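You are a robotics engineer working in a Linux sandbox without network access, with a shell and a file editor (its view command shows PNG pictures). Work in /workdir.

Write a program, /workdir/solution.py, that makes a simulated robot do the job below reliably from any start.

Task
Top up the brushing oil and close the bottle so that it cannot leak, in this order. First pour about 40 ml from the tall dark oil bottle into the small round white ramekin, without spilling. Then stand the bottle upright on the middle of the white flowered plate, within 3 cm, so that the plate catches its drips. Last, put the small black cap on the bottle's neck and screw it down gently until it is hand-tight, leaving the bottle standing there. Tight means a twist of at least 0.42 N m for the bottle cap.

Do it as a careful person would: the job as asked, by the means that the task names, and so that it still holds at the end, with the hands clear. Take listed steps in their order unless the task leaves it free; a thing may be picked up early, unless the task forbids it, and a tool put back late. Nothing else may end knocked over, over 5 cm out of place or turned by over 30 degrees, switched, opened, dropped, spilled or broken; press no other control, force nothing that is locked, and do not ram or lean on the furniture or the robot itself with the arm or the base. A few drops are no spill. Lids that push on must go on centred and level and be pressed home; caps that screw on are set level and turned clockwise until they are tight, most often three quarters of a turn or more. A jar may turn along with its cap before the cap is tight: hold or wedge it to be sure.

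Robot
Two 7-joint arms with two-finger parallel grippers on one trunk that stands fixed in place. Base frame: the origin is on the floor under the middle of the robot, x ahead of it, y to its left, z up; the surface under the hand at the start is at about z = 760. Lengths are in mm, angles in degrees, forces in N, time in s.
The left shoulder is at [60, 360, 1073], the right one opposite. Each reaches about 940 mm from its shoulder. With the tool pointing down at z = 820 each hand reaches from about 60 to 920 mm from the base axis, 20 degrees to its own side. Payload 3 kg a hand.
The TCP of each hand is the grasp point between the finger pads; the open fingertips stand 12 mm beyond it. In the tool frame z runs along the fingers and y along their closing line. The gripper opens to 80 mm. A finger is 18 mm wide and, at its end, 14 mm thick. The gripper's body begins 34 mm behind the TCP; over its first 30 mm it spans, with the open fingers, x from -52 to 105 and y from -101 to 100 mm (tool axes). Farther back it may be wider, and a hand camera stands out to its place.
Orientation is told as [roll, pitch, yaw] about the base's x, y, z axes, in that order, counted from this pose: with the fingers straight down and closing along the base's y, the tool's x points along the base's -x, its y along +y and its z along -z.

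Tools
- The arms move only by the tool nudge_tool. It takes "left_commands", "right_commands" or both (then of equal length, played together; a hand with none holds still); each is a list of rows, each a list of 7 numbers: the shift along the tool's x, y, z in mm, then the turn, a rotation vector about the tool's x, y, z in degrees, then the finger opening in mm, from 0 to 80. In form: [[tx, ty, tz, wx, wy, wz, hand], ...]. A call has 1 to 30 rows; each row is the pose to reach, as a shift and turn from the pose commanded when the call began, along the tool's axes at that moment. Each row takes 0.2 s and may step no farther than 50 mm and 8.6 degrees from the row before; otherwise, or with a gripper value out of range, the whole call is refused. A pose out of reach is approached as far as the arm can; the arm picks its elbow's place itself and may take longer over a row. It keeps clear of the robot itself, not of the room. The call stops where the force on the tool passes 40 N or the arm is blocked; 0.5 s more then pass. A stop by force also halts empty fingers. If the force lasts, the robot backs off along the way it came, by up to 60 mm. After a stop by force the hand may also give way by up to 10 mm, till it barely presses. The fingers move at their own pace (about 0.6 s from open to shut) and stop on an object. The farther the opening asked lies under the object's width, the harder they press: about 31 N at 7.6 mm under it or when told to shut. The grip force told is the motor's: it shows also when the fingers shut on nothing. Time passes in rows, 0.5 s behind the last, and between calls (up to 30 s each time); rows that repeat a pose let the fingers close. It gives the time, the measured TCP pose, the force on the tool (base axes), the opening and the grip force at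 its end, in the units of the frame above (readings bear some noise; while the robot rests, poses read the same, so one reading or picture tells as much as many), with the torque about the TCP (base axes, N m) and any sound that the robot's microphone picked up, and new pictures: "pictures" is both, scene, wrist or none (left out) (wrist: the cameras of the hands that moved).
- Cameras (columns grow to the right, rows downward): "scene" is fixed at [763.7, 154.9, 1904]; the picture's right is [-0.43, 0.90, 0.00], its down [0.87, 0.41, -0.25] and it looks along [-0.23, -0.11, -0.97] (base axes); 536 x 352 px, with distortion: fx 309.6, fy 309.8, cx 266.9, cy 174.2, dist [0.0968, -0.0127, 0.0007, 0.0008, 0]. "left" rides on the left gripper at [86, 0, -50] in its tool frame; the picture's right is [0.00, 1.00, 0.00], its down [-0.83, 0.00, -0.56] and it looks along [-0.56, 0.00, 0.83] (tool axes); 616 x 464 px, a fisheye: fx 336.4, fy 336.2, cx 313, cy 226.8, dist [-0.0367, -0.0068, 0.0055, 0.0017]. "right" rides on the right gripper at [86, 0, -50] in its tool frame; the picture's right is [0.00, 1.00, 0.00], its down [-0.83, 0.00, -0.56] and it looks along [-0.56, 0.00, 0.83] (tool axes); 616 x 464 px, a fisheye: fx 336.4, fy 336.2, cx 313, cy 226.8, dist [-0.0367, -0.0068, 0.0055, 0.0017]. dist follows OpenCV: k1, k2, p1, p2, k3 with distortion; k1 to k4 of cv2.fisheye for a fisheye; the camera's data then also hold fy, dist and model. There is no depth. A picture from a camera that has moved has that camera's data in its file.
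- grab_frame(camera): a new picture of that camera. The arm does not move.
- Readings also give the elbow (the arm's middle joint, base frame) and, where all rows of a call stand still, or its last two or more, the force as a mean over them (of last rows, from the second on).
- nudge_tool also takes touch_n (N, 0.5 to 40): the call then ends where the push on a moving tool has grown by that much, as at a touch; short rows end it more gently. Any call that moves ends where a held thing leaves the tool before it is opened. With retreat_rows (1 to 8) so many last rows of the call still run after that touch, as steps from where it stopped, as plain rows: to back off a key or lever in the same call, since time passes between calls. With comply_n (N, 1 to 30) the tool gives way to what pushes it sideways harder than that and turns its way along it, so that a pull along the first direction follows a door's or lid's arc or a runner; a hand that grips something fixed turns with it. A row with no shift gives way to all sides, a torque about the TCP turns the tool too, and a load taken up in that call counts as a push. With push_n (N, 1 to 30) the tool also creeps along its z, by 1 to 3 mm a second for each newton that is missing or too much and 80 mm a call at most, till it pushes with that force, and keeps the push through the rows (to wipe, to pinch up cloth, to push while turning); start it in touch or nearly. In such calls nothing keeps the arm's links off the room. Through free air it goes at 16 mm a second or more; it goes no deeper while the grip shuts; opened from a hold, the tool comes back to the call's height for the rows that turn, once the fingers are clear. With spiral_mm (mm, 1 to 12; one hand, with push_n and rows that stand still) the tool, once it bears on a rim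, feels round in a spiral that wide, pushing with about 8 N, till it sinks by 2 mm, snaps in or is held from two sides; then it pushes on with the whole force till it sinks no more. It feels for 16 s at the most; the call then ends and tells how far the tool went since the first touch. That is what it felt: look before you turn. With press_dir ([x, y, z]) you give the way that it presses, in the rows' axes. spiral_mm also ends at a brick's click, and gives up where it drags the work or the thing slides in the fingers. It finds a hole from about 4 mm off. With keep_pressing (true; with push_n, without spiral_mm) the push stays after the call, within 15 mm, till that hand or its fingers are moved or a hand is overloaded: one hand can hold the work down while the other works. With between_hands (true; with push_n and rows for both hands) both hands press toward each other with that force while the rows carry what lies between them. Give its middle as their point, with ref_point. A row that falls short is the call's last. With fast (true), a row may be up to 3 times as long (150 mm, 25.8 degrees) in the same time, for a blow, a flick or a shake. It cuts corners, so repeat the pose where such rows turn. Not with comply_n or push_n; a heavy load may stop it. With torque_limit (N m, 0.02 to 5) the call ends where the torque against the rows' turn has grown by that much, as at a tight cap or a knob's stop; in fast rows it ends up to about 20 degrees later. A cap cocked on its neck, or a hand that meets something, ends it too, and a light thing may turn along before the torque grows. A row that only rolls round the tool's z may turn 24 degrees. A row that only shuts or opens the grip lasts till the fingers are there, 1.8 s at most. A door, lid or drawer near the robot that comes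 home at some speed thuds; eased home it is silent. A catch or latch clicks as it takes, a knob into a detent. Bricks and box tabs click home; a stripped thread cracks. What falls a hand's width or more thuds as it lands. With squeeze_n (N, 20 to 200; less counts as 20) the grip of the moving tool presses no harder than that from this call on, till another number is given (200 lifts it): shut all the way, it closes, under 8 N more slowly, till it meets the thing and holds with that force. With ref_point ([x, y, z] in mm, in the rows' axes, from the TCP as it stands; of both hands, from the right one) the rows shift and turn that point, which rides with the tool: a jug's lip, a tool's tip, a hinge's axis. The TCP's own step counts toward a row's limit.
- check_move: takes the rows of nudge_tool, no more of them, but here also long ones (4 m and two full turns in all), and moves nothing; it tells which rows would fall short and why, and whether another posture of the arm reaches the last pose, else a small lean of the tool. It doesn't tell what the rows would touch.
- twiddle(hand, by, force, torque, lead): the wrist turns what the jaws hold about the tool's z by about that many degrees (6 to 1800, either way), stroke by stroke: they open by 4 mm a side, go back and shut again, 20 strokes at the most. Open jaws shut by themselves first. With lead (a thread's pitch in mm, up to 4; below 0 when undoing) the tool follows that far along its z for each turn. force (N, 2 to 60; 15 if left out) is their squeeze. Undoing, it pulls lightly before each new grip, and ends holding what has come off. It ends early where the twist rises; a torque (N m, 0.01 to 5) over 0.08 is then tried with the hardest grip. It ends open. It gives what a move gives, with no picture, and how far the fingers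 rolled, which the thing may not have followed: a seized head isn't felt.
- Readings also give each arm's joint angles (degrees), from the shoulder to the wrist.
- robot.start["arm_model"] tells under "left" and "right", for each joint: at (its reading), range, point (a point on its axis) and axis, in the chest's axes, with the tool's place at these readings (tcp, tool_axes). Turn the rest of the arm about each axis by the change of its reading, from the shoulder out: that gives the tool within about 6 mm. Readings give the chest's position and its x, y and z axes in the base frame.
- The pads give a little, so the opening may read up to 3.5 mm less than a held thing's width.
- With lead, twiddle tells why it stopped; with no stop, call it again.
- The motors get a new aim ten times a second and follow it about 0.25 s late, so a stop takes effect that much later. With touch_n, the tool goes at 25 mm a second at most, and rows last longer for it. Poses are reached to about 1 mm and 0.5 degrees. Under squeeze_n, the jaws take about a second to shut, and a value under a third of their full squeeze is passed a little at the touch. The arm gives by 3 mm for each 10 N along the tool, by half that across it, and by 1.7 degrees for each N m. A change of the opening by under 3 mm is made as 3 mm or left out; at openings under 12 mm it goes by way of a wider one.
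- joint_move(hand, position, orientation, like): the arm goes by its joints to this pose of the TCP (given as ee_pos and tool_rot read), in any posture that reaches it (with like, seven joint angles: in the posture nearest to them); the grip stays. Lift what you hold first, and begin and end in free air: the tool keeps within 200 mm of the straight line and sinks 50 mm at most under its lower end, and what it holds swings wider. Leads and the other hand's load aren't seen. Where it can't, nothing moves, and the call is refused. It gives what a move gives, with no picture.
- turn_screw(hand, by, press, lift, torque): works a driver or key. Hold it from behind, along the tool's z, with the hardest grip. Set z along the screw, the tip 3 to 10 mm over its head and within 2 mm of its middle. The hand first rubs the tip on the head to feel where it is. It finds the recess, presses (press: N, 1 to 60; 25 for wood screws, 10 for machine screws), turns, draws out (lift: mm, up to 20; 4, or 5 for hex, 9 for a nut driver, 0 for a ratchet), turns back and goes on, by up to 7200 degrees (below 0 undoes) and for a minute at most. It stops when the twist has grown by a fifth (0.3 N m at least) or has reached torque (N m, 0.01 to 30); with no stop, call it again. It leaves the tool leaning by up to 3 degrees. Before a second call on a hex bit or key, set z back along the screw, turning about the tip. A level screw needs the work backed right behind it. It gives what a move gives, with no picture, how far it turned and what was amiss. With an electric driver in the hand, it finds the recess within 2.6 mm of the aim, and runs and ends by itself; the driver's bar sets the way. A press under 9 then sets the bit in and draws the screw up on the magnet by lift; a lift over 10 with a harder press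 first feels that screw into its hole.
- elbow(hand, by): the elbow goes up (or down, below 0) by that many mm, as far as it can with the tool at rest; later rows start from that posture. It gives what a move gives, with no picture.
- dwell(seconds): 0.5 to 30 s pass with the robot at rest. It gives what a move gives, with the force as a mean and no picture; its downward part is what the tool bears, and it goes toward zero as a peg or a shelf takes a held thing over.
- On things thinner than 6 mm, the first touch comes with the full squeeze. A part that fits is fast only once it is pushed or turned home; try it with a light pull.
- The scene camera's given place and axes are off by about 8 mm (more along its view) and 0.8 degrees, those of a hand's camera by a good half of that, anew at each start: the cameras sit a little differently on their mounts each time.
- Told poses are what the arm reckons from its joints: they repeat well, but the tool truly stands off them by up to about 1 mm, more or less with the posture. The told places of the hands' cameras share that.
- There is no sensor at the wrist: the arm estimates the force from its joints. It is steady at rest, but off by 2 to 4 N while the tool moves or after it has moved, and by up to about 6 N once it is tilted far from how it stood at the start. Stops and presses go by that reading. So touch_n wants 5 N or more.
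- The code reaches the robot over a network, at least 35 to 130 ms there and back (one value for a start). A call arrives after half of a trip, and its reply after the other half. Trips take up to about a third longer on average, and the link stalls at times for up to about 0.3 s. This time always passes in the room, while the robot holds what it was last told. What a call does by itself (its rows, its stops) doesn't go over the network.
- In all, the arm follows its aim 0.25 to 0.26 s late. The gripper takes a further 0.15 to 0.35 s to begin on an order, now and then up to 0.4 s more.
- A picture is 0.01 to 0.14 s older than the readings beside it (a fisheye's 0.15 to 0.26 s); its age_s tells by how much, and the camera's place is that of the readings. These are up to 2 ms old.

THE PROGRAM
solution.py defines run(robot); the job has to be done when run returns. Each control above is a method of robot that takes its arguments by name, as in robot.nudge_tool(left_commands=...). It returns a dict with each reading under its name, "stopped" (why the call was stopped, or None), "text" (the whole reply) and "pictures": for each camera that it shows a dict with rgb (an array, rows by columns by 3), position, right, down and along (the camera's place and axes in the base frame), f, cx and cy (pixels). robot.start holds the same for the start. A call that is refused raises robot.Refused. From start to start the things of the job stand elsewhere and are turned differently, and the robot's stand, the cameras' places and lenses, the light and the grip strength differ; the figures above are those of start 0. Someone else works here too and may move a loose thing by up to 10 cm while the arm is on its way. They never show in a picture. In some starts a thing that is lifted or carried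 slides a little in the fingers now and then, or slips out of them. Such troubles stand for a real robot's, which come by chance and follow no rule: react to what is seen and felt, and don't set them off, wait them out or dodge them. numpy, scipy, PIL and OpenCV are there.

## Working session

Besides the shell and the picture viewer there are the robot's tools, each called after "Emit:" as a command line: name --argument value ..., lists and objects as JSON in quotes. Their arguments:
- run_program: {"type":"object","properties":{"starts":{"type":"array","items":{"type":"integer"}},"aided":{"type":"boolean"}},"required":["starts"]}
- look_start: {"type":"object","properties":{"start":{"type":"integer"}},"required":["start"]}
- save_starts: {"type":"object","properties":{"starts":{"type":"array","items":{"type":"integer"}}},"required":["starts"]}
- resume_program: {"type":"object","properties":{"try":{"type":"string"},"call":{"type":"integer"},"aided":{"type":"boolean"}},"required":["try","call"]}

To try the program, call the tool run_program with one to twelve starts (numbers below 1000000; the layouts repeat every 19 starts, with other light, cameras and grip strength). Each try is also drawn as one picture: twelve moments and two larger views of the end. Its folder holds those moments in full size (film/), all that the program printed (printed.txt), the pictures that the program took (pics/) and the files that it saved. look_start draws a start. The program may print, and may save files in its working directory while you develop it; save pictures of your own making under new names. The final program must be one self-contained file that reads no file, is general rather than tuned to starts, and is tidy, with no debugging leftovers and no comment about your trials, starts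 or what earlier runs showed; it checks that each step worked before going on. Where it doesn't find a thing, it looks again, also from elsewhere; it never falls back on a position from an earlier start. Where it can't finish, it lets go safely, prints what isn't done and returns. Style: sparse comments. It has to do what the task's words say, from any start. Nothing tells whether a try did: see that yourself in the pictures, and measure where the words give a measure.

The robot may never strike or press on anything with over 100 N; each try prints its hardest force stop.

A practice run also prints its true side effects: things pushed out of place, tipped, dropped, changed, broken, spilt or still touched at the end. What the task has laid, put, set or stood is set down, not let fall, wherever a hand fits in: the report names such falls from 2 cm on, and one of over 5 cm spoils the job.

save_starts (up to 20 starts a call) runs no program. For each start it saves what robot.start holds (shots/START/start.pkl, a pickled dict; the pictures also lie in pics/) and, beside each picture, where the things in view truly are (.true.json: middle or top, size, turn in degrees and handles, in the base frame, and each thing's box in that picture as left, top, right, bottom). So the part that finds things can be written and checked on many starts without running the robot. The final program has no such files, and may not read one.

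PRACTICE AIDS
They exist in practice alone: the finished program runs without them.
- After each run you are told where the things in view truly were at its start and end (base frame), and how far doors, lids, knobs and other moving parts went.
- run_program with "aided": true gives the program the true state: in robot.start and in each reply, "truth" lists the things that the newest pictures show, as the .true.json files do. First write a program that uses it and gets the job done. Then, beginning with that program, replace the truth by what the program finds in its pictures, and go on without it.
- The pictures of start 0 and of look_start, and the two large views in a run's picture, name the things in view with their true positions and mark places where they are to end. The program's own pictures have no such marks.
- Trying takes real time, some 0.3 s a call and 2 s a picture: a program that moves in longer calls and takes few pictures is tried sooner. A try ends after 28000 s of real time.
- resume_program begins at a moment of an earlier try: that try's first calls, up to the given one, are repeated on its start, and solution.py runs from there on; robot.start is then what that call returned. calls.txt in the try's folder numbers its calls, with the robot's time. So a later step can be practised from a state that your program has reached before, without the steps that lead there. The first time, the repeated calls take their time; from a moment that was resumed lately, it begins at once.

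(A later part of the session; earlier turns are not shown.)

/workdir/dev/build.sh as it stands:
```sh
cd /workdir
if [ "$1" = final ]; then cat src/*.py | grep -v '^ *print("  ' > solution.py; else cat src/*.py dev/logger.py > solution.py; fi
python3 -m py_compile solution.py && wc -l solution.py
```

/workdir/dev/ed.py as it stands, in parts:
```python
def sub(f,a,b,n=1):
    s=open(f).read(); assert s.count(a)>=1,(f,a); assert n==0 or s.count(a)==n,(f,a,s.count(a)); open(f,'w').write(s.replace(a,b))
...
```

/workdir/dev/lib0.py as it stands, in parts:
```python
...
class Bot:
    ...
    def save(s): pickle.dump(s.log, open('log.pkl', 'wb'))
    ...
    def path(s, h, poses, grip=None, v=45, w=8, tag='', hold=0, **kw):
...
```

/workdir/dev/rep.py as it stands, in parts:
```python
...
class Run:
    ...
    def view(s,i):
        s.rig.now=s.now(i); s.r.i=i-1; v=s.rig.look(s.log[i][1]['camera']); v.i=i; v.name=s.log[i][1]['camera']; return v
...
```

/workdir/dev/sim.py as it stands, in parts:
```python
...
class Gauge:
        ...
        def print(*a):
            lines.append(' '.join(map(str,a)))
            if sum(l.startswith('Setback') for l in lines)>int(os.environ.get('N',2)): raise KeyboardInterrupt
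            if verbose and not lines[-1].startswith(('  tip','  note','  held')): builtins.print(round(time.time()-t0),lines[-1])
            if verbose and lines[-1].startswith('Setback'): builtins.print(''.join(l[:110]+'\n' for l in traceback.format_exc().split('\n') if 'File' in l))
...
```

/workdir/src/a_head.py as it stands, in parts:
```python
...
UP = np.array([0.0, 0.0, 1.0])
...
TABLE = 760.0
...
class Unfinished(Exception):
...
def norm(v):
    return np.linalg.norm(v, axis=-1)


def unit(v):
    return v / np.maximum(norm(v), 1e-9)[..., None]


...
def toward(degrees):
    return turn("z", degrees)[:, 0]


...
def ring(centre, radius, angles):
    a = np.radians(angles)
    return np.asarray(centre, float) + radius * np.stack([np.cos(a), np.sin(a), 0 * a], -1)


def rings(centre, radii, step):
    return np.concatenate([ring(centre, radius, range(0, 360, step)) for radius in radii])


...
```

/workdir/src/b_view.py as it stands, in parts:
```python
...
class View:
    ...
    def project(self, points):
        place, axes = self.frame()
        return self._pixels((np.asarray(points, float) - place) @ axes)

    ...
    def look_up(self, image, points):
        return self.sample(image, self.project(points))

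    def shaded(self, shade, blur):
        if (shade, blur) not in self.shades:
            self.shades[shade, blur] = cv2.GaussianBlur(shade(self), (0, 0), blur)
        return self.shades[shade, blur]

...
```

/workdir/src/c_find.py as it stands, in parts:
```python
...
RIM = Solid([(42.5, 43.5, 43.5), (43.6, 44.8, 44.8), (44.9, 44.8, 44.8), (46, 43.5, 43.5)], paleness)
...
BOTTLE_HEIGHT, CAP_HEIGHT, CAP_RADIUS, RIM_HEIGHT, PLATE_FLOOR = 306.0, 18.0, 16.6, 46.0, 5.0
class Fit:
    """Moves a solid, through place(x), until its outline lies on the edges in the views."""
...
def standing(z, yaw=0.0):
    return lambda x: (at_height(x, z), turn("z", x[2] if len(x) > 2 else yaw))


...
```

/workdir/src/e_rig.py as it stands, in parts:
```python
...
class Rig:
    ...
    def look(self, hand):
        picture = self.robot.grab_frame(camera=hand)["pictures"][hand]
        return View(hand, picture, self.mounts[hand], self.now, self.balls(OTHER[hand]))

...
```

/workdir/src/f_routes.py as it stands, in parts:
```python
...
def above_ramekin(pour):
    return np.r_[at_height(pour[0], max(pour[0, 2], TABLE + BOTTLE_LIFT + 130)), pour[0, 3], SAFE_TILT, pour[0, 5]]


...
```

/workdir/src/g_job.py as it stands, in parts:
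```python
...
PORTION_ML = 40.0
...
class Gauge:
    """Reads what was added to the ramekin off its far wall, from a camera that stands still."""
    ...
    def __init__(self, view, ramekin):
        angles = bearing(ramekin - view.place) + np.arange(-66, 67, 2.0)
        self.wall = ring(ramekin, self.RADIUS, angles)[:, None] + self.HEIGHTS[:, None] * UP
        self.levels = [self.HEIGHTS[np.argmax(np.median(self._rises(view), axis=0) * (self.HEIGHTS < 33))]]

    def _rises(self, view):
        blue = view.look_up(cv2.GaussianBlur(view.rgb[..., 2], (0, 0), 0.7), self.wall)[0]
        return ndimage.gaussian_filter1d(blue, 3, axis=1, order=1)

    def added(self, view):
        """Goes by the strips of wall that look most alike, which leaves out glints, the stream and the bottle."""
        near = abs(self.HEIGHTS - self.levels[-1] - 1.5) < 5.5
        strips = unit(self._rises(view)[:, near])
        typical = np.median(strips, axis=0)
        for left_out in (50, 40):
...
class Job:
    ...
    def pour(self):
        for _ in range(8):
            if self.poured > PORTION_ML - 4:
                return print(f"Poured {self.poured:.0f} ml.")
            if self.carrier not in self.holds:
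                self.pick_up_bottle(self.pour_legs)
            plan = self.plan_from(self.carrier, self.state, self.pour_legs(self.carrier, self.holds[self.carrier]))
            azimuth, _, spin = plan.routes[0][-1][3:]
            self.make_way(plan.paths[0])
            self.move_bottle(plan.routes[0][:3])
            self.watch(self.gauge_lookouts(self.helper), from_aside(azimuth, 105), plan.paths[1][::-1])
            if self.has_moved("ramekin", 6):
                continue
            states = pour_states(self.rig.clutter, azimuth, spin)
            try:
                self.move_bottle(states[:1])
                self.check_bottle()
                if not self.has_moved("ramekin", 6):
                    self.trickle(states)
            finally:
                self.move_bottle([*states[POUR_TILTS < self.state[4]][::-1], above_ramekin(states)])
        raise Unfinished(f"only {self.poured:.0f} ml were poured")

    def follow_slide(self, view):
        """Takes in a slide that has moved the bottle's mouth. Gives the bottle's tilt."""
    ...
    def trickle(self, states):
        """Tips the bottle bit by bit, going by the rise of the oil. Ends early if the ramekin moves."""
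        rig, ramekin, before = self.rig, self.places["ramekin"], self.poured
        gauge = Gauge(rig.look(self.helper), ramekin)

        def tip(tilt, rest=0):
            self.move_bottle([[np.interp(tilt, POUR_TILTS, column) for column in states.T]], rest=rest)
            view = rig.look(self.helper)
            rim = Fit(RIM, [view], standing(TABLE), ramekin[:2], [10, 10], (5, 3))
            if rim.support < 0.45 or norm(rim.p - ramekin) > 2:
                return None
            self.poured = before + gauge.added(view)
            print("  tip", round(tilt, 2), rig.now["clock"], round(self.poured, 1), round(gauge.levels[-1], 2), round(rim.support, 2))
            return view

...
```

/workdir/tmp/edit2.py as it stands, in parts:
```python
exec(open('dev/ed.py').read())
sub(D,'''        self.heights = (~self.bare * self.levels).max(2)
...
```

```bash
cd /workdir && sed -n 1,125p src/c_find.py; cat dev/e49.py | head -50; cat dev/logger.py
```

```text
# ---------------------------------------------------------------- finding things

def darkness(view):
    """High for black things, also where they shine; low for wood and for other colours."""
    red, green, blue = view.rgb.transpose(2, 0, 1)
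    return -np.log(np.max([red - 0.5 * blue, blue - 0.6 * red, green - 0.6 * blue], axis=0) + 15)


def dullness(view):
    """Like darkness, but stays high where a black thing mirrors a lamp."""
    red, green, blue = view.rgb.transpose(2, 0, 1)
    return -np.log(np.max([red - 0.9 * blue, blue - 0.9 * red, 0.15 * green], axis=0) + 30)


def paleness(view):
    return np.log(view.rgb[..., 2] + 60)


class Solid:
    """A stack of rounded squares, each given as (height, half width, corner radius)."""

    def __init__(self, sections, shade):
        sections = np.array(sections, float)
        rows = [[sections[0, 0], 1, 1]]
        for a, b in zip(sections, sections[1:]):
            rows.extend(np.linspace(a, b, int(np.ceil(norm(b - a) / 5)), endpoint=False))
        z, half, corner = np.array(rows + [sections[-1], [sections[-1, 0], 1, 1]]).T[..., None]
        flat = np.linspace(-1, 1, 10)[1:-1] if (half > corner).any() else []
        quarter = [((1, 0, 0), (1, y, 0)) for y in flat] + [(toward(a), (1, 1, 0)) for a in np.arange(3, 90, 6)]
        u, side = np.concatenate([np.array(quarter) @ turn("z", a).T for a in range(0, 360, 90)]).transpose(1, 0, 2)
        self.mesh = (half - corner)[..., None] * side + corner[..., None] * u + z[..., None] * UP
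        rise = unit(np.diff(self.mesh, axis=0))
        rise = np.concatenate([rise[:1], rise[1:] + rise[:-1], rise[-1:]])
        self.normals = unit(np.cross(np.cross(UP, u), rise))
        self.shade = shade

    def outline(self, view, p, R):
        """Points of the outer outline in the solid's axes, with their pixels and outward ways."""
        facing = (self.normals * unit((view.place - p) @ R - self.mesh)).sum(-1, keepdims=True)
        table = np.concatenate([self.mesh, self.normals, facing], -1)
        found = []
        for a, b in ((table, np.roll(table, 1, 1)), (table[1:], table[:-1])):
            cross = a[..., 6] * b[..., 6] < 0
            a, b = a[cross], b[cross]
            mix = a + (b - a) * (a[:, 6:] / (a[:, 6:] - b[:, 6:]))
            for middle, edge in ((a, b), (b, a)):
                on_end = norm(middle[:, :2]) < 2
                mix[on_end, :3] = edge[on_end, :3]
            found.append(mix)
        found = np.concatenate(found)
        pixels = view.project(found[:, :3] @ R.T + p)
        outward = unit(view.project((found[:, :3] + 0.2 * found[:, 3:6]) @ R.T + p) - pixels)
        filled = np.zeros(view.clear.shape, np.float32)
        layers = np.clip(view.project(self.mesh @ R.T + p), -3000, 3000).round().astype(np.int32)
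        for i in range(len(layers) - 1):
            cv2.fillConvexPoly(filled, cv2.convexHull(layers[i:i + 2].reshape(-1, 2)), 1)
        inside, clear = view.sample(filled, pixels + 2.5 * outward)
        keep = np.flatnonzero(clear & (inside < 0.5) & ~blocked(view.place, found[:, :3] @ R.T + p, view.blockers))
        keep = keep[np.unique(np.round(pixels[keep] / 1.5), axis=0, return_index=True)[1]]
        return found[keep, :3], pixels[keep], outward[keep]


BOTTLE = Solid([(0, 25, 9), (1.5, 28, 12), (5, 29, 12), (210, 29, 12), (220, 28.4, 13), (230, 26.2, 16),
                (238, 22.5, 18), (245, 17.8, 17), (251, 15, 15), (259, 13.8, 13.8), (286, 13.3, 13.3),
                (288, 15.1, 15.1), (291.5, 15.1, 15.1), (293, 13.4, 13.4), (304.5, 13.4, 13.4), (305.7, 12.3, 12.3)],
               darkness)
CAP = Solid([(0, 16.3, 16.3), (0.3, 16.6, 16.6), (17, 16.6, 16.6), (18, 15.8, 15.8)], dullness)
MILL = Solid([(0, 27.5, 27.5), (20, 27.5, 27.5), (70, 24, 24), (125, 25, 25), (155, 26, 26), (168, 17, 17)], darkness)
RIM = Solid([(42.5, 43.5, 43.5), (43.6, 44.8, 44.8), (44.9, 44.8, 44.8), (46, 43.5, 43.5)], paleness)
PLATE = Solid([(15, 93.5, 93.5), (16, 95, 95), (17, 95, 95), (18, 93.5, 93.5)], paleness)
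BOTTLE_HEIGHT, CAP_HEIGHT, CAP_RADIUS, RIM_HEIGHT, PLATE_FLOOR = 306.0, 18.0, 16.6, 46.0, 5.0


class Fit:
    """Moves a solid, through place(x), until its outline lies on the edges in the views."""

    def __init__(self, solid, views, place, x, spread, reaches=(9, 5, 3, 3)):
        shades = [view.shaded(solid.shade, 0.7) for view in views]
        first = self.x = np.array(x, float)
        bounds = first - 3 * np.array(spread), first + 3 * np.array(spread)
        for reach in reaches:
            self.edges = [(v, *self._edges(solid, v, shade, *place(self.x), reach)) for v, shade in zip(views, shades)]
            self.strong = np.concatenate([edges[4] for edges in self.edges])
            if self.strong.sum() < 10:
                self.support, self.count = 0.0, 0
                break
            self.x = least_squares(lambda x: np.r_[self.misses(*place(x)), (x - first) / spread], self.x,
                                   bounds=bounds, loss="cauchy", f_scale=reach / 4, x_scale=spread, max_nfev=8).x
            self.count = int((abs(self.misses(*place(self.x))) < 0.6 * reach).sum())
            self.support = self.count / len(self.strong)
        self.p, self.R = place(self.x)

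    def misses(self, p, R):
        return np.concatenate([((view.project(points @ R.T + p) - target) * outward).sum(1)
                               for view, points, target, outward, _ in self.edges])[self.strong]

    def closeness(self):
        return np.exp(-self.misses(self.p, self.R) ** 2).sum() / max(len(self.strong), 1)

    @staticmethod
    def _edges(solid, view, shade, p, R, reach):
        points, pixels, outward = solid.outline(view, p, R)
        zoom = np.maximum(260 / norm(points @ R.T + p - view.place), 1)[:, None]
        steps = np.arange(-reach - 1, reach + 1.1, 0.25)
        values, clear = view.sample(shade, pixels[:, None] + steps[:, None] * (zoom * outward)[:, None])
        fall = (values[:, :-8] - values[:, 8:]) * clear[:, :-8] * clear[:, 8:]
        steps = steps[4:-4]
        best = np.argmax(fall * (1 - 0.3 * (steps / reach) ** 4), axis=1)
        strong = fall[np.arange(len(best)), best] > 0.09
        return points, pixels + steps[best, None] * zoom * outward, outward / zoom, strong


def standing(z, yaw=0.0):
    return lambda x: (at_height(x, z), turn("z", x[2] if len(x) > 2 else yaw))


def best_spots(score, points, count, apart):
    score, spots = score.copy(), []
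    for _ in range(count):
        i = np.unravel_index(np.argmax(score), score.shape)
        spots.append((points[i], float(score[i])))
        score[norm(points - points[i]) < apart] = -9
    return spots


exec(open('dev/rep.py').read())
import re,builtins,inspect,textwrap
SUP=[]; print=lambda *a:a[0]=='  held' and SUP.append(max(a[2]))
src=open('src/g_job.py').read(); body=textwrap.dedent(src[src.index('    def fit_held'):src.index('    def refit_hold')])
VAR=eval(os.environ['VAR'])
for run in sys.argv[1:]:
    run=run.replace('_','_start'); r=Run(run); job=r.job; t=open(f'runs/{run}/debug.txt').read().split('Setback')[0]
    idx=[int(x) for x in re.findall(r'\[(\d+)\]   tip',t)][:-1]
    if not idx: continue
    pre=[int(x) for x in re.findall(r'\[(\d+)\]   held',t) if int(x)<idx[0]]
    hand=job.carrier=OTHER[r.log[idx[0]][1]['camera']]; V={i:r.view(i) for i in pre+idx}; out=[]
    h0=float(re.findall(r'grasp \w+ ([\d.]+)',t)[0])
    for sp in VAR:
        exec(re.sub(r'\[15, [\d., ]+\]',str(sp),body)); Job.fit_held=fit_held
        job.holds[hand]=at_bottle(h0,shape=BOTTLE_BALLS); job.state=np.zeros(6); E=[]; n=0; SUP.clear()
        for i in pre+idx:
            r.rig.now=r.now(i); h=job.holds[hand]
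            if i in pre:
                if f:=job.fit_held(V[i]): job.refit_hold(f)
                continue
            job.follow_slide(V[i]); n+=h is not job.holds[hand]
            m,A=job.holds[hand].thing(*r.rig.pose(hand)); sw=6-np.degrees(np.arcsin(-job.holds[hand].R[2,2]))
            if r.truth(i,'olive oil bottle'):
                p,B=true_bottle(r,i,hand); d=m+MIDDLE*A[:,2]-p-306*B[:,2]
                E.append([np.degrees(np.arccos(A[2,2])-np.arccos(B[2,2])),norm(d[:2]),d[2]])
            elif not r.log[0][2].get('truth'): E.append([sw,0,0])
        E=np.array(E or [[0,0,0]]); out.append(f"s{np.median(SUP)*100:.0f} n{n} sw {E[:,0].min():5.1f}..{E[:,0].max():4.1f}"+(f" xy{E[:,1].max():3.0f} z{E[:,2].min():4.0f}..{E[:,2].max():2.0f}" if E[:,1].any() else ''))
    builtins.print(run[-3:],' | '.join(out),flush=True)


import pickle as _pickle, time as _time, traceback as _tb
np.set_printoptions(precision=1, suppress=True, linewidth=200)
class _Proxy:
    def __init__(s, r): s._r, s.start, s.Refused, s.log = r, r.start, r.Refused, [('start', {}, dict(r.start))]
    def __getattr__(s, name):
        def call(**kw):
            try: out = getattr(s._r, name)(**kw)
            except s.Refused as e:
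                s.log.append((name, kw, str(e))); raise
            s.log.append((name, kw, dict(out))); return out
        return call
_run = run
def run(robot):
    import builtins
    p = _Proxy(robot); lines = []; t0 = _time.time()
    def _print(*a):
        line = ' '.join(map(str, a)); lines.append(f"[{len(p.log)-1}] {line}")
        if not line.startswith('  '): builtins.print(line)
    globals()['print'] = _print
    try: _run(p)
    except Exception: builtins.print(_tb.format_exc()[-900:])
    finally:
        _pickle.dump(p.log, open('log.pkl', 'wb')); open('debug.txt', 'w').write('\n'.join(lines) + '\n')
        builtins.print('real', round(_time.time() - t0))
```

```bash
cd /workdir && cat dev/rep.py && cat > dev/e50.py <<'EOF'
exec(open('dev/rep.py').read())
r=Run('030_start162')
ims=[]
for i in (49,77,79,356,392,394):
    while r.log[i][0]!='grab_frame': i-=1
    v=r.view(i)
    f=Fit(RIM,[v],standing(TABLE),[381.8,-410.5],[10,10],(5,3))
    c=v.project(np.array([383,-411,795.]))
    x0,y0=int(c[0]-80),int(c[1]-70)
    im=cv2.resize(np.clip(v.rgb,0,255).astype(np.uint8)[y0:y0+140,x0:x0+160],None,fx=3,fy=3,interpolation=cv2.INTER_CUBIC)
    _,pts,target,outw,strong=f.edges[0]
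    for t,s in zip(target,strong): cv2.circle(im,tuple(((t-[x0,y0]+0.5)*3).astype(int)),1,(0,255,0) if s else (0,0,255),-1)
    print(i,f.x,f.support,f.count,v.place)
    ims.append(im)
Image=__import__('PIL.Image').Image
Image.fromarray(np.vstack([np.hstack(ims[:3]),np.hstack(ims[3:])])).save('/tmp/e50.png')
EOF
export OMP_NUM_THREADS=1 OPENBLAS_NUM_THREADS=1; python3 dev/e50.py; grep "note" runs/030_start162/debug.txt | head -9 | cut -c1-100
```

```text
exec(open('/workdir/dev/off.py').read())
class Replay:
    class Refused(Exception): pass
    def __init__(s,run):
        s.log=pickle.load(open(f'/workdir/runs/{run}/log.pkl','rb')); s.start=s.log[0][2]; s.i=0
    def __getattr__(s,name):
        def call(**kw):
            s.i+=1; n,k,o=s.log[s.i]; assert n==name,(s.i,n,name); return o
        return call
class Run:
    def __init__(s,run):
        s.r=Replay(run); s.log=s.r.log; s.job=Job(s.r); s.rig=s.job.rig
        f=f'/workdir/runs/{run}/survey.pkl'
        if os.path.exists(f):
            m,pl,bare,yaw=pickle.load(open(f,'rb'))
            for h in HANDS: s.rig.mounts[h][:]=m[h]
            s.job.places.update(pl); s.job.bottle_yaw=yaw; s.rig.clutter=Clutter([],s.job.places); s.rig.clutter.bare=bare; s.rig.clutter.carve([])
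        else:
            s.job.free_cap=lambda:None; s.job.survey(); pickle.dump((s.rig.mounts,s.job.places,s.rig.clutter.bare,s.job.bottle_yaw),open(f,'wb'))
    def now(s,i):
        while not (isinstance(s.log[i][2],dict) and 'left_ee_pos' in s.log[i][2]): i-=1
        return s.log[i][2]
    def view(s,i):
        s.rig.now=s.now(i); s.r.i=i-1; v=s.rig.look(s.log[i][1]['camera']); v.i=i; v.name=s.log[i][1]['camera']; return v
    def truth(s,i,name):
        for t in s.log[i][2].get('truth') or []:
            if name in t['name']: return t
def show(v,solid=None,p=None,R=np.eye(3),gain=1.3):
    im=np.clip(255*(bgr(v)/255.)**(1/gain),0,255).astype(np.uint8)
    if solid: dots(im,solid.outline(v,p,R)[1])
    cv2.putText(im,f"{v.i} {v.name}",(5,20),0,0.6,(0,255,0),1)
    return im
def true_bottle(r,i,hand):
    """True pose of the held bottle, from its true centre and tilt, taking the swing to be about the closing axis."""
    t=r.truth(i,'olive oil bottle'); p,R=tool_pose(r.now(i),hand)
    best=min(np.arange(-15,15,.1),key=lambda a:abs(np.degrees(np.arccos(min(1,(R@at_bottle(134).R.T@turn('y',a))[2,2])))-t['tilt'])+.05*abs(a))
    A=R@at_bottle(134).R.T@turn('y',best); return np.array(t['centre'])-153*A[:,2],A
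  note bottle (array([838.27, -40.33,  13.31]), 0.8, 783)
  note plate (array([482.17,  25.89]), 0.76, 339)
  note ramekin (array([ 386.53, -411.51]), 0.76, 231)
  note bottle (array([841.2 , -41.62,  19.29]), 0.9, 888)
  note plate (array([485.47,  24.74]), 0.96, 429)
  note ramekin (array([ 387.05, -412.11]), 0.88, 265)
  note bottle (array([842.72, -42.71,  14.68]), 0.96, 935)
  note plate (array([486.75,  24.12]), 0.98, 436)
  note ramekin (array([ 387.08, -412.29]), 0.87, 260)
  hollow -0.0 578
  note cap (array([801.64,  80.15]), 0.93, 261)
  note mill (array([772.05, 190.8 ]), 0.84, 672)
49 [ 382.11 -409.98] 0.703125 45 [ 591.45 -412.92 1042.55]
77 [ 382.55 -412.11] 0.609375 39 [ 590.86 -413.02 1042.95]
79 [ 382.93 -412.17] 0.65625 42 [ 590.86 -413.02 1042.95]
356 [ 381.62 -411.52] 0.5625 36 [ 590.76 -412.83 1043.05]
392 [ 382.   -411.67] 0.5714285714285714 36 [ 590.76 -412.83 1043.05]
394 [ 381.52 -411.2 ] 0.6031746031746031 38 [ 590.76 -412.73 1043.05]
[14]   note bottle (array([838.3, -40.3,  13.3]), 0.8, 783)
[14]   note plate (array([482.2,  25.9]), 0.76, 339)
[14]   note ramekin (array([ 386.5, -411.5]), 0.76, 231)
[14]   note bottle (array([841.2, -41.6,  19.3]), 0.9, 888)
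[14]   note plate (array([485.5,  24.7]), 0.96, 429)
[14]   note ramekin (array([ 387.1, -412.1]), 0.88, 265)
[14]   note bottle (array([842.7, -42.7,  14.7]), 0.96, 935)
[14]   note plate (array([486.8,  24.1]), 0.98, 436)
[14]   note ramekin (array([ 387.1, -412.3]), 0.87, 260)
```

View /tmp/e50.png

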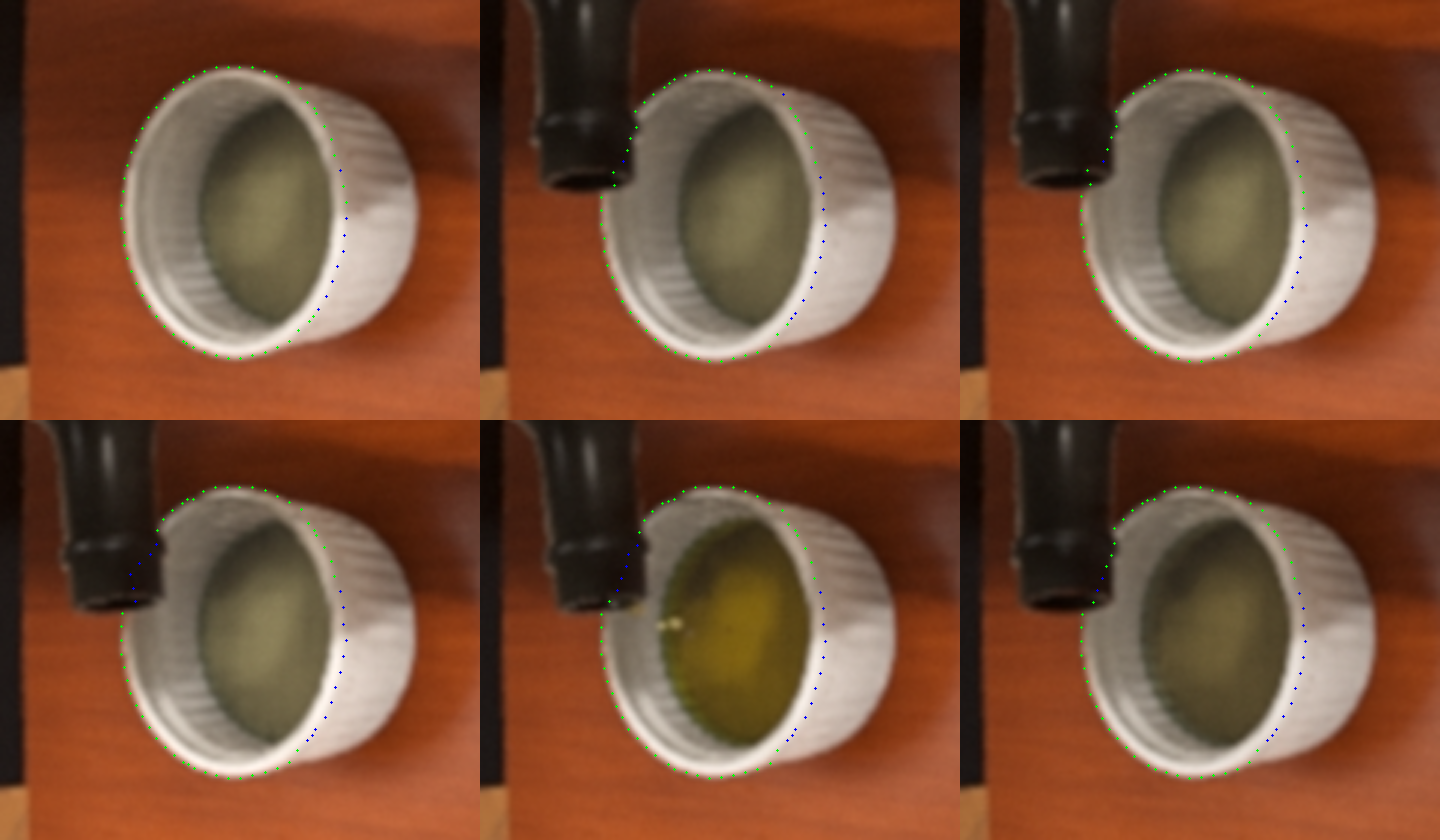

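```bash
cd /workdir && cat > dev/e51.py <<'EOF'
exec(open('dev/rep.py').read())
import re,builtins,glob
print=lambda *a:None
for run in sys.argv[1:]:
    run=run.replace('_','_start'); r=Run(run); t=open(f'runs/{run}/debug.txt').read()
    idx=[int(x) for x in re.findall(r'\[(\d+)\]   tip',t)]
    k=max([0]+[j for j in range(1,len(idx)) if idx[j]-idx[j-1]>4]); idx=idx[k:]
    m=[x for x in re.findall(r'\[(\d+)\]   note ramekin \(array\(\[ *([-\d.]+) *, *([-\d.]+)',t) if int(x[0])<idx[0]][-1]
    p=np.array([float(m[1]),float(m[2]),TABLE])
    i0=idx[0]-2; v0=r.view(i0)
    band=rings(p+RIM_HEIGHT*UP,np.arange(36,54,1.0),6).reshape(18,-1,3) if 0 else np.array([ring(p+RIM_HEIGHT*UP,q,range(0,360,6)) for q in range(37,53)])
    def strips(v,d=0):
        a=v.look_up(v.shaded(paleness,0.7),band+d)[0].T
        return unit(a-a.mean(1,keepdims=True))
    s0=strips(v0)
    still=[];like=[]
    for i in idx[::3]:
        v=r.view(i); f=Fit(RIM,[v],standing(TABLE),p[:2],[10,10],(5,3)); still.append((f.support,norm(f.p-p))); like.append(np.median((strips(v)*s0).sum(1)))
    still=np.array(still); out=f"{run[-3:]} still sup{still[:,0].min():.2f} d{still[:,1].max():.1f} like{min(like):.2f} |"
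    for d in (2,4,10,20,40,90):
        R=[];L=[]
        for a in range(0,360,45):
            q=p+d*toward(a); f=Fit(RIM,[v],standing(TABLE),q[:2],[10,10],(5,3)); R.append(f.support>0.4 and norm(f.p-q)<4.5); L.append(np.median((strips(v,q-p)*s0).sum(1)))
        out+=f" {d}:miss{sum(R)} l{max(L):.2f}"
    builtins.print(out,flush=True)
EOF
export OMP_NUM_THREADS=1 OPENBLAS_NUM_THREADS=1; (timeout 570 python3 dev/e51.py 030_162 030_152 030_153 030_154 030_155 030_156 > /tmp/a.txt 2>&1 & timeout 570 python3 dev/e51.py 030_161 030_157 030_158 030_159 030_160 030_135 > /tmp/b.txt 2>&1; wait); cat /tmp/a.txt /tmp/b.txt | tail -n 20
```

```text
162 still sup0.51 d2.0 like0.99 | 2:miss8 l0.94 4:miss5 l0.81 10:miss0 l0.43 20:miss0 l0.49 40:miss0 l0.34 90:miss0 l0.29
152 still sup0.89 d0.4 like0.98 | 2:miss8 l0.92 4:miss8 l0.73 10:miss0 l0.28 20:miss0 l0.23 40:miss0 l0.26 90:miss0 l0.29
153 still sup0.89 d0.6 like0.99 | 2:miss8 l0.93 4:miss8 l0.76 10:miss0 l0.31 20:miss0 l0.33 40:miss0 l0.22 90:miss0 l0.10
154 still sup0.95 d0.5 like0.98 | 2:miss8 l0.93 4:miss8 l0.72 10:miss0 l0.39 20:miss0 l0.56 40:miss0 l0.32 90:miss0 l0.16
155 still sup0.80 d0.6 like0.99 | 2:miss8 l0.93 4:miss8 l0.78 10:miss0 l0.36 20:miss0 l0.19 40:miss0 l0.24 90:miss0 l0.40
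156 still sup0.87 d0.5 like0.96 | 2:miss8 l0.91 4:miss8 l0.74 10:miss0 l0.42 20:miss0 l0.53 40:miss0 l0.50 90:miss0 l0.52
161 still sup0.89 d0.6 like1.00 | 2:miss8 l0.95 4:miss8 l0.84 10:miss0 l0.49 20:miss0 l0.15 40:miss0 l0.32 90:miss0 l0.45
157 still sup0.69 d0.4 like1.00 | 2:miss8 l0.97 4:miss8 l0.90 10:miss0 l0.64 20:miss0 l0.61 40:miss0 l0.45 90:miss0 l0.44
158 still sup0.90 d0.3 like0.99 | 2:miss8 l0.93 4:miss8 l0.80 10:miss0 l0.47 20:miss0 l0.36 40:miss0 l0.25 90:miss0 l0.63
159 still sup0.87 d0.4 like0.98 | 2:miss8 l0.92 4:miss8 l0.80 10:miss0 l0.40 20:miss0 l0.18 40:miss0 l0.21 90:miss0 l0.20
160 still sup0.62 d0.3 like0.99 | 2:miss8 l0.92 4:miss8 l0.75 10:miss2 l0.44 20:miss0 l0.34 40:miss0 l0.37 90:miss0 l0.05
135 still sup0.98 d0.2 like1.00 | 2:miss8 l0.92 4:miss8 l0.76 10:miss0 l0.55 20:miss0 l0.53 40:miss0 l0.55 90:miss0 l0.21
```

```bash
cd /workdir && cat src/d_arm.py && sed -n 110,257p src/e_rig.py
```

```text
# ---------------------------------------------------------------- arms and free space

# Wrist, gripper body, the box on its back, and the camera on its stalk.
HAND_BALLS = np.array([(0, 0, z, 47) for z in (-245, -200, -155, -115)] + [(0, y, -112, 28) for y in (-64, 64)]
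                      + [(0, y, -66, 35) for y in (-72, -36, 0, 36, 72)] + [(0, y, -52, 22) for y in (-84, 84)]
                      + [(-40, -7, -56, 20), (-40, 7, -56, 20), (-36, 0, -70, 24)]
                      + [(55, 0, -80, 18), (96, 0, -63, 28)], float)
FINGER_BALLS = np.array([(0, side * y, z, 15) for side in (-1, 1) for y, z in ((46, 0), (56, -24))], float)


class Arm:
    """Kinematics for many postures at once. Like the robot, solve() takes the least joint motion."""

    def __init__(self, start, hand):
        model = start["arm_model"][hand]
        chest, axes = np.array(start["chest position"]), np.array(start["chest axes"])
        self.at = np.array(model["at"])
        self.low, self.high = np.array(model["range"]).T
        self.points = np.array(model["point"]) @ axes + chest
        self.axes = unit(np.array(model["axis"]) @ axes)
        self.tcp = np.array(model["tcp"]) @ axes + chest
        self.R = Rotation.from_matrix((np.array(model["tool_axes"]) @ axes).T).as_matrix()
        self.skew = np.cross(np.eye(3), self.axes[:, None])
        self.shoulder, self.mirror = self.points[0], -1 if hand == "left" else 1

    def forward(self, q):
        angles = np.radians(np.atleast_2d(q) - self.at)[..., None, None]
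        R, t = np.tile(np.eye(3), (len(angles), 1, 1)), 0.0
        points, axes = np.empty((2, len(angles), 7, 3))
        for i, K in enumerate(self.skew):
            points[:, i], axes[:, i] = R @ self.points[i] + t, R @ self.axes[i]
            R = R @ (np.eye(3) + np.sin(angles[:, i]) * K + (1 - np.cos(angles[:, i])) * (K @ K))
            t = points[:, i] - R @ self.points[i]
        return R @ self.tcp + t, R @ self.R, points, axes

    def solve(self, q, p, R, steps=3):
        q = np.atleast_2d(q).astype(float)
        for step in range(steps + 1):
            now_p, now_R, points, axes = self.forward(q)
            error = np.c_[p - now_p, 300 * Rotation.from_matrix(R @ now_R.transpose(0, 2, 1)).as_rotvec()]
            if step == steps:
                return q, norm(error)
            J = np.concatenate([np.cross(axes, now_p[:, None] - points), 300 * axes], 2)
            move = (J @ np.linalg.solve(J.transpose(0, 2, 1) @ J + 100 * np.eye(6), error[..., None]))[..., 0]
            move *= 0.4 / np.maximum(abs(move).max(1, keepdims=True), 0.4)
            q = np.clip(q + np.degrees(move), self.low, self.high)

    def postures(self, p, R, now, tries):
        """Distinct ways to reach the poses with the shoulder forward, and which pose each one reaches."""
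        low, high = self.low.copy(), self.high.copy()
        low[:3], high[:3] = (-90, -30, -80), (90, 80, 80)
        seeds = np.random.default_rng(0).uniform(low, high, (len(p), tries, 7))
        seeds[:, :2] = now, self.at
        which = np.repeat(np.arange(len(p)), tries)
        q, error = self.solve(seeds.reshape(-1, 7), p[which], R[which], 35)
        good = (error < 1) & (abs(q[:, 0]) < 125) & (abs(q[:, 2]) < 125)
        q, which = q[good], which[good]
        distinct = np.unique(np.c_[which, np.round(q / 12)], axis=0, return_index=True)[1]
        return q[distinct], which[distinct]

    def margin(self, q):
        """Degrees left before a joint's end, a straight elbow or a wrist folded onto the forearm."""
        return np.min([np.minimum(q - self.low, self.high - q).min(1), q[:, 3] - 30, 160 - q[:, 5]], axis=0)

    def balls(self, q, carried=FINGER_BALLS):
        """Balls (x, y, z, radius) that cover the arm, the hand and what it carries."""
        p, R, points, axes = self.forward(q)
        elbow, wrist = points[:, 3], points[:, 4]
        fore = axes[:, 4] * np.sign((axes[:, 4] * (wrist - elbow)).sum(1, keepdims=True))
        links = [(points[:, 1] + self.mirror * 80 * axes[:, 1], 68)]
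        links += [(points[:, 2] + k * (points[:, 1] - points[:, 2]), 68) for k in (0.2, 0.5)]
        links += [(elbow + k * axes[:, 3], 62) for k in (-50, 50)]
        links += [(wrist - back * fore + self.mirror * aside * axes[:, 5], radius) for back, aside, radius in
                  ((330, 0, 62), (260, 0, 62), (200, 20, 62), (140, 75, 45), (80, 85, 45), (0, 72, 62), (0, 0, 52))]
        on_tool = np.r_[HAND_BALLS, carried]
        centres = np.hstack([np.stack([c for c, _ in links], 1), p[:, None] + on_tool[:, :3] @ R.transpose(0, 2, 1)])
        radii = np.r_[[r for _, r in links], on_tool[:, 3]]
        return np.dstack([centres, np.broadcast_to(radii, centres.shape[:2])])


def gap_between(balls, others):
    gaps = (cdist(balls[..., :3].reshape(-1, 3), others[:, :3]) - others[:, 3]).min(1, initial=999.0)
    return (gaps.reshape(balls.shape[:2]) - balls[..., 3]).min(1)


class Clutter:
    """What stands on the table: posts (radius, height) for the things found, and for all else
    a height map carved out of what the views show as bare wood."""

    POSTS = {"bottle": [(36, 238), (16, 311)], "ramekin": [(45, 46)], "plate": [(95, 18)], "cap": [(17, 18)],
             "mill": [(28, 160), (17, 170), (7, 180)]}
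    SPACING = np.array([10.0, 10.0, 5.0])
    DISH_HEIGHT, UNSEEN_HEIGHT = 90.0, 350.0

    def __init__(self, views, places):
        self.places, self.views = places, []
        cells = grid(self.SPACING[0], TABLE)
        self.corner, self.levels = cells[0, 0], np.arange(10, self.DISH_HEIGHT + 1, 10)
        self.voxels = cells[:, :, None] + self.levels[:, None] * UP
        self.bare = np.zeros(self.voxels.shape[:3], bool)
        for name, p in places.items():
            self.bare[norm(cells[..., :2] - p[:2]) < self.POSTS[name][0][0] + 14] = True
        self.carve(views)

    def carve(self, views):
        self.views += views
        for view in views:
            red, green, blue = cv2.blur(view.rgb, (3, 3)).transpose(2, 0, 1)
            wood = (green < 0.72 * red) & (blue < 0.62 * red) & (red > 45)
            hue = cv2.blur((green - blue) / np.maximum(red - blue, 20), (5, 5))
            wood &= hue > 0.55 * np.median(np.r_[hue[wood], 0.3])
            values, clear = view.look_up(cv2.erode(wood.astype(np.float32), np.ones((5, 5))), self.voxels)
            self.bare |= clear & (values > 0.6)
        filled = ~self.bare
        for level in range(1, len(self.levels)):
            filled[..., level] &= ndimage.binary_dilation(filled[..., level - 1], iterations=3)
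        self.heights = (filled * self.levels).max(2)
        self.heights[:, 0] = self.UNSEEN_HEIGHT
        free = np.arange(0, 500, self.SPACING[2]) > self.heights[..., None]
        self.distance = ndimage.distance_transform_edt(free, sampling=self.SPACING)

    def gap(self, balls, skip=()):
        index = np.moveaxis((balls[..., :3] - self.corner) / self.SPACING, -1, 0)
        distance = ndimage.map_coordinates(self.distance, index, order=1, mode="nearest")
        for name, p in self.places.items():
            if name not in skip:
                aside = norm(balls[..., :2] - p[:2])
                for radius, height in self.POSTS[name]:
                    above = balls[..., 2] - TABLE - height
                    distance = np.minimum(distance, np.hypot(np.maximum(aside - radius, 0), np.maximum(above, 0)))
        return (distance - balls[..., 3]).min(-1)

    def bare_spots(self, centre):
        """Spots round a centre that some view showed as even wood, and where nothing stands now."""
        spots = rings(centre, (210, 250), 15)
        discs = spots[:, None] + rings((0, 0, 0), range(6, 50, 7), 15)
        seen = [view.look_up(cv2.GaussianBlur(view.rgb[..., 1], (0, 0), 1.5), discs) for view in self.views]
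        even = np.any([clear.all(1) & (np.ptp(np.log(green + 30), axis=1) < 0.2) for green, clear in seen], axis=0)
        return spots[even & (self.gap(np.c_[spots + 80 * UP, np.full(len(spots), 77)][:, None], ["cap"]) > 0)]

    def tall_things(self):
        return np.array([(*(p + z * UP), radius) for name, p in self.places.items()
                         for radius, height in self.POSTS[name] for z in range(30, height - radius, 25)]).reshape(-1, 4)


                    if cost < HOPELESS:
                        plan = Plan(cost, paths[i, -1], routes[i][-1],
                                    (*befores[i].routes, routes[i]), (*befores[i].paths, paths[i]))
                        plans = sorted([*plans, plan], key=lambda plan: plan.cost)[:keep]
        return plans[0] if plans else None

    def starts(self, hand, states, hold, tries):
        q, which = self.arms[hand].postures(*hold.tool(states), self.joints(hand), tries)
        return list(zip(0.0005 * norm(q - self.joints(hand)), q, np.array(states)[which]))

    def way_to(self, hand, goal, others):
        """Joint waypoints through free air, or None. Two sets of random postures lead out from the two ends."""
        arm, now, rng = self.arms[hand], self.joints(hand), self.random
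        limit = max(0.6, self.strain(hand, np.array([now, goal]), others=others).max() ** 0.4 + 0.02)

        def rate(a, b):
            line = [a + k * (b - a) for k in np.linspace(0.06, 1, 16)]
            strains = np.array([self.strain(hand, q, others=others) for q in line]) ** 0.4
            return norm(b - a) * (0.2 + strains.mean(0) + strains.max(0)) / 100 + HOPELESS * (strains.max(0) > limit)

        if rate(now, goal[None])[0] < 0.004 * norm(goal - now):
            return [goal]
        vias, costs = [], []
        for end in (now, goal):
            shares = rng.uniform(0, 1, (3, 150, 1))
            q = end + shares[0] ** 2 * (arm.at - end) + shares[1] * ((now + goal) / 2 - end)
            q = np.clip(q + 45 * shares[2] * rng.normal(0, 1, q.shape), arm.low, arm.high)
            cost = rate(end, q)
            free = np.argsort(cost)[:max((cost < HOPELESS).sum(), 1)]
            chosen = rng.choice(free, 400)
            vias.append(q[chosen])
            costs.append(cost[chosen])
        costs = sum(costs) + rate(*vias)
        return [vias[0][np.argmin(costs)], vias[1][np.argmin(costs)], goal] if costs.min() < HOPELESS else None

    def travel(self, hand, way):
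        """Goes by the joints, in pieces short enough to keep to the planned way."""
        for goal in way:
            first = self.joints(hand)
            count = int(np.ceil(abs(goal - first).max() / 35))
            for q in np.linspace(first, goal, count + 1)[1:]:
                p, R = (x[0] for x in self.arms[hand].forward(q)[:2])
                with warnings.catch_warnings():
                    warnings.simplefilter("ignore")
                    angles = Rotation.from_matrix(R @ downward().T).as_euler("xyz", degrees=True)
                if self.call("joint_move", hand, position=p.tolist(), orientation=angles.tolist(), like=q.tolist()):
                    raise Halted(f"the {hand} arm was stopped: {self.now['stopped']}")

    def reach(self, hand, goals, others):
        """Takes an open hand to the first of the postures to which a free way is found."""
        for goal in np.repeat(goals, 2, axis=0):
            if way := self.openings[hand] and self.way_to(hand, goal, others):
                return self.travel(hand, way)
        raise Unfinished(f"the {hand} arm found no free way")

    def call(self, control, hand, **arguments):
        self.order(control, hand=hand, **arguments)
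        self.aims[hand] = self.pose(hand)
        return self.now["stopped"]

    def order(self, control, **arguments):
        try:
            self.now = getattr(self.robot, control)(**arguments)
        except self.robot.Refused as refusal:
            raise Halted(f"a move was refused: {refusal}") from None
        self.knocks += "passed its limit" in (self.now["stopped"] or "")

    def glide(self, hand, poses, step=30.0, swing=6.0, rest=2, opening=None, **options):
        """Goes in straight lines through the poses. With options, it tells why it stopped early."""
        if opening is not None:
            self.openings[hand] = float(opening)
        (p0, R0), queue, length = self.aims[hand], [], 0.0
        for p, R in poses:
            rotvec = to_rotvec(R0.T @ R)
            count = int(max(norm(p - p0) / step, norm(rotvec) / swing)) + 1
            queue += [(p0 + k * (p - p0), R0 @ from_rotvec(k * rotvec)) for k in np.arange(1, count + 1) / count]
            p0, R0, length = p, R, length + norm(p - p0)
        queue += queue[-1:] * rest
        for first in range(0, len(queue), 30):
            p0, R0 = self.aims[hand]
            part = queue[first:first + 30]
            rows = [np.r_[(p - p0) @ R0, to_rotvec(R0.T @ R), self.openings[hand]].tolist() for p, R in part]
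            self.order("nudge_tool", **{f"{hand}_commands": rows}, **options)
            self.aims[hand] = part[-1]
            short = norm(self.pose(hand)[0] - part[-1][0]) > 8 and "push_n" not in options
            if stopped := self.now["stopped"] or short and "it fell short":
                break
        if stopped or length > 100 or "push_n" in options:
            self.aims[hand] = self.pose(hand)
        if stopped and not options:
            raise Halted(f"the {hand} arm was stopped: {stopped}")
        return stopped

    def shift(self, hand, by, **options):
        p, R = self.aims[hand]
        return self.glide(hand, [(p + by, R)], **options)

    def grip(self, hand, opening):
        self.shift(hand, 0.0, opening=opening, rest=3)

    def carry(self, hand, hold, route, **options):
        states = [route[0]]
        for a, b in zip(route, route[1:]):
            states.extend(np.linspace(a, b, int(norm((b - a)[3:]) / 11) + 2)[1:])
        return self.glide(hand, zip(*hold.tool(states)), **options)

    def rate_postures(self, hand, q, others):
        strain = self.strain(hand, q, others=others) ** 0.4
        return 1.5 * strain + 0.0005 * norm(q - self.joints(hand)) + HOPELESS * (strain > 0.7)

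    def settle(self, hand, q, costs, standing_in_way):
        costs = costs + self.rate_postures(hand, q, standing_in_way)
        self.reach(hand, [q[i] for i in np.argsort(costs)[:8] if costs[i] < HOPELESS], standing_in_way)

    def park(self, hand, standing_in_way, coming=NO_BALLS):
        swings = np.array([(-out, -back, 0, 0, 0, 0, 0) for out in range(0, 70, 15) for back in (0, 15, 30)])
        q = self.arms[hand].at + swings
        self.settle(hand, q, norm(swings) / 500 + self.rate_postures(hand, q, coming), standing_in_way)


class Lookouts:
    """Postures from which a hand's camera looks at some points, from all round."""

    def __init__(self, rig, hand, points, zeniths, distances):
        self.rig, self.hand, self.points = rig, hand, points
        azimuths, rolls = range(0, 360, 20), range(0, 360, 45)
        choices = np.array(list(itertools.product(azimuths, 180 - np.array(zeniths), rolls, distances)))
        sights = Rotation.from_euler("ZYZ", choices[:, :3], degrees=True).as_matrix()
        eyes, cameras = points.mean(0) - choices[:, 3:] * sights[..., 2], sights @ turn("x", -10)
        R = cameras @ LENS_AXES.T
        usable = np.flatnonzero(R[:, 2, 2] < -0.2)
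        q, which = rig.arms[hand].postures((eyes - R @ LENS)[usable], R[usable], rig.joints(hand), 4)
        free = rig.rate_postures(hand, q, NO_BALLS) < HOPELESS
        which = usable[which[free]]
        self.q, self.eyes, self.azimuths = q[free], eyes[which], choices[which, 0]
        self.framed = rig.first_views[hand].shows((points - self.eyes[:, None]) @ cameras[which])
        self.prices = (choices[which, 3] - min(distances)) / 500

    def costs(self, swept, liking):
        """With the other arm going through the swept balls and ending in the last of them."""
        hidden = blocked(self.eyes, self.points, np.r_[swept[-1], self.rig.clutter.tall_things()], spare=60)
        prices = self.prices + liking(self.azimuths) + 4 * (hidden | ~self.framed).mean(1)
        return prices + self.rig.rate_postures(self.hand, self.q, swept.reshape(-1, 4))

    def shun(self, eye):
        self.prices += 3 * (unit(self.eyes - self.points.mean(0)) @ unit(eye - self.points.mean(0)) > 0.9)
```

```bash
cd /workdir && cat dev/ed.py && python3 - <<'EOF'
exec(open('dev/ed.py').read())
sub(G,'''        self.levels = [self.HEIGHTS[np.argmax(np.median(self._rises(view), axis=0) * (self.HEIGHTS < 33))]]
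''','''        self.levels = [self.HEIGHTS[np.argmax(np.median(self._rises(view), axis=0) * (self.HEIGHTS < 33))]]
        self.rim = np.stack([ring(ramekin + RIM_HEIGHT * UP, radius, range(0, 360, 6)) for radius in range(37, 53)], 1)
        self.first_cuts = self._cuts(view)

    def _cuts(self, view):
        cuts = view.look_up(view.shaded(paleness, 0.7), self.rim)[0]
        return unit(cuts - cuts.mean(1, keepdims=True))

    def disturbed(self, view):
        return np.median((self._cuts(view) * self.first_cuts).sum(1)) < 0.8
''')
sub(G,'''            rim = Fit(RIM, [view], standing(TABLE), ramekin[:2], [10, 10], (5, 3))
            if rim.support < 0.45 or norm(rim.p - ramekin) > 2:
                return None
''','''            if gauge.disturbed(view):
                return None
''')
sub(G,"round(gauge.levels[-1], 2), round(rim.support, 2))","round(gauge.levels[-1], 2), round(np.median((gauge._cuts(view) * gauge.first_cuts).sum(1)), 2))")
sub(G,'''        rig, ramekin, before = self.rig, self.places["ramekin"], self.poured
        gauge = Gauge(rig.look(self.helper), ramekin)
''','''        rig, before = self.rig, self.poured
        gauge = Gauge(rig.look(self.helper), self.places["ramekin"])
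''')
sub(G,'''            if self.poured > PORTION_ML - 4:
                return print(f"Poured {self.poured:.0f} ml.")
            if self.carrier not in self.holds:
''','''            if self.carrier not in self.holds:
''')
sub(G,'''above_ramekin(states)])
        raise Unfinished(f"only''','''above_ramekin(states)])
            if self.poured > PORTION_ML - 4:
                return print(f"Poured {self.poured:.0f} ml.")
        raise Unfinished(f"only''')
EOF
sh dev/build.sh; grep -n "def unit" -A3 src/a_head.py; cat dev/off.py | head -20
cat > dev/e52.py <<'EOF'
exec(open('dev/rep.py').read())
import re,builtins,glob
print=lambda *a:None
out=[]
for run in sys.argv[1:]:
    run=os.path.basename(run)
    if not os.path.exists(f'runs/{run}/log.pkl'): continue
    r=Run(run); t=open(f'runs/{run}/debug.txt').read()
    idx=[int(x) for x in re.findall(r'\[(\d+)\]   tip',t)]
    if not idx: continue
    k=max([0]+[j for j in range(1,len(idx)) if idx[j]-idx[j-1]>4]); idx=idx[k:]
    m=[x for x in re.findall(r'\[(\d+)\]   note ramekin \(array\(\[ *([-\d.]+) *, *([-\d.]+)',t) if int(x[0])<idx[0]][-1]
    g=Gauge(r.view(idx[0]-2),np.array([float(m[1]),float(m[2]),TABLE]))
    builtins.print(f"{run[-3:]}:{min(np.median((g._cuts(r.view(i))*g.first_cuts).sum(1)) for i in idx):.2f}",end=' ',flush=True)
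EOF
export OMP_NUM_THREADS=1 OPENBLAS_NUM_THREADS=1; (timeout 560 python3 dev/e52.py runs/030_* runs/028_* runs/025_* > /tmp/a.txt 2>&1 & timeout 560 python3 dev/e52.py runs/029_* runs/026_* > /tmp/b.txt 2>&1; wait); cat /tmp/a.txt; echo; cat /tmp/b.txt
```

```text
def sub(f,a,b,n=1):
    s=open(f).read(); assert s.count(a)>=1,(f,a); assert n==0 or s.count(a)==n,(f,a,s.count(a)); open(f,'w').write(s.replace(a,b))
def between(f,a,b,new):
    s=open(f).read(); i=s.index(a); j=s.index(b,i) if b else len(s); open(f,'w').write(s[:i]+new+s[j:])
A,B,C,D,E,F,G=['src/'+n for n in 'a_head.py b_view.py c_find.py d_arm.py e_rig.py f_routes.py g_job.py'.split()]
1908 solution.py
52:def unit(v):
53-    return v / np.maximum(norm(v), 1e-9)[..., None]
54-
55-
import glob, pickle, time, sys, os
for f in sorted(glob.glob('/workdir/src/[a-y]*.py')): exec(compile(open(f).read(), f, 'exec'))
sys.path.insert(0,'/workdir/dev')
from mont import mont
np.set_printoptions(precision=2, suppress=True, linewidth=200)
def load(run, cal=None, nv=4):
    log = pickle.load(open(f'/workdir/runs/{run}/log.pkl','rb')); own=cal is None; cal = cal or {n:np.zeros(6) for n in (*HANDS,'scene')}; views=[]; truth={}; last=None
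    for tag,o in log:
        if 'clock' in o: last=o
        for t in o.get('truth') or []: truth[t['name']]=t
        for n,p in o.get('pictures',{}).items():
            v=View(n,p,cal[n],last); v.tag=tag; v.truth=dict(truth); v.o=last; views.append(v)
    if own:
        use={h:[v for v in views if v.name==h and v.opening>79][:nv] for h in HANDS}
        corners={h:agreed_corners(use[h]) for h in HANDS}
        fit_mounts(cal,corners); use=use['left']+use['right']
        for _ in range(2): fit_mounts(cal,corners,[f for f in (find_plate(use),find_ramekin(use),find_bottle(use)) if f])
    return cal,views,truth
def bgr(v): return np.ascontiguousarray(v.rgb[...,::-1]).astype(np.uint8)
def dots(im,px,col=(0,255,0),s=1,o=(0,0)):
135:1.00 152:0.98 153:0.99 154:0.98 155:0.99 156:0.96 157:1.00 158:0.99 159:0.98 160:0.98 161:1.00 162:0.99 121:0.98 122:0.99 123:1.00 124:1.00 125:0.98 126:0.99 127:0.98 128:0.98 129:0.99 130:0.99 131:0.95 132:0.99 100:0.99 101:0.98 102:0.98 103:0.99 104:1.00 105:1.00 106:0.98 107:0.99 108:0.98 109:0.98 110:0.99 111:1.00 
133:0.98 134:0.99 135:1.00 139:0.99 142:1.00 143:0.99 144:0.98 145:0.98 148:1.00 149:0.99 150:0.99 151:0.99 100:0.99 106:0.99 111:0.99 112:0.98 113:0.99 114:0.98 115:0.99 116:1.00 117:1.00 118:0.96 119:0.99 120:0.99 
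```

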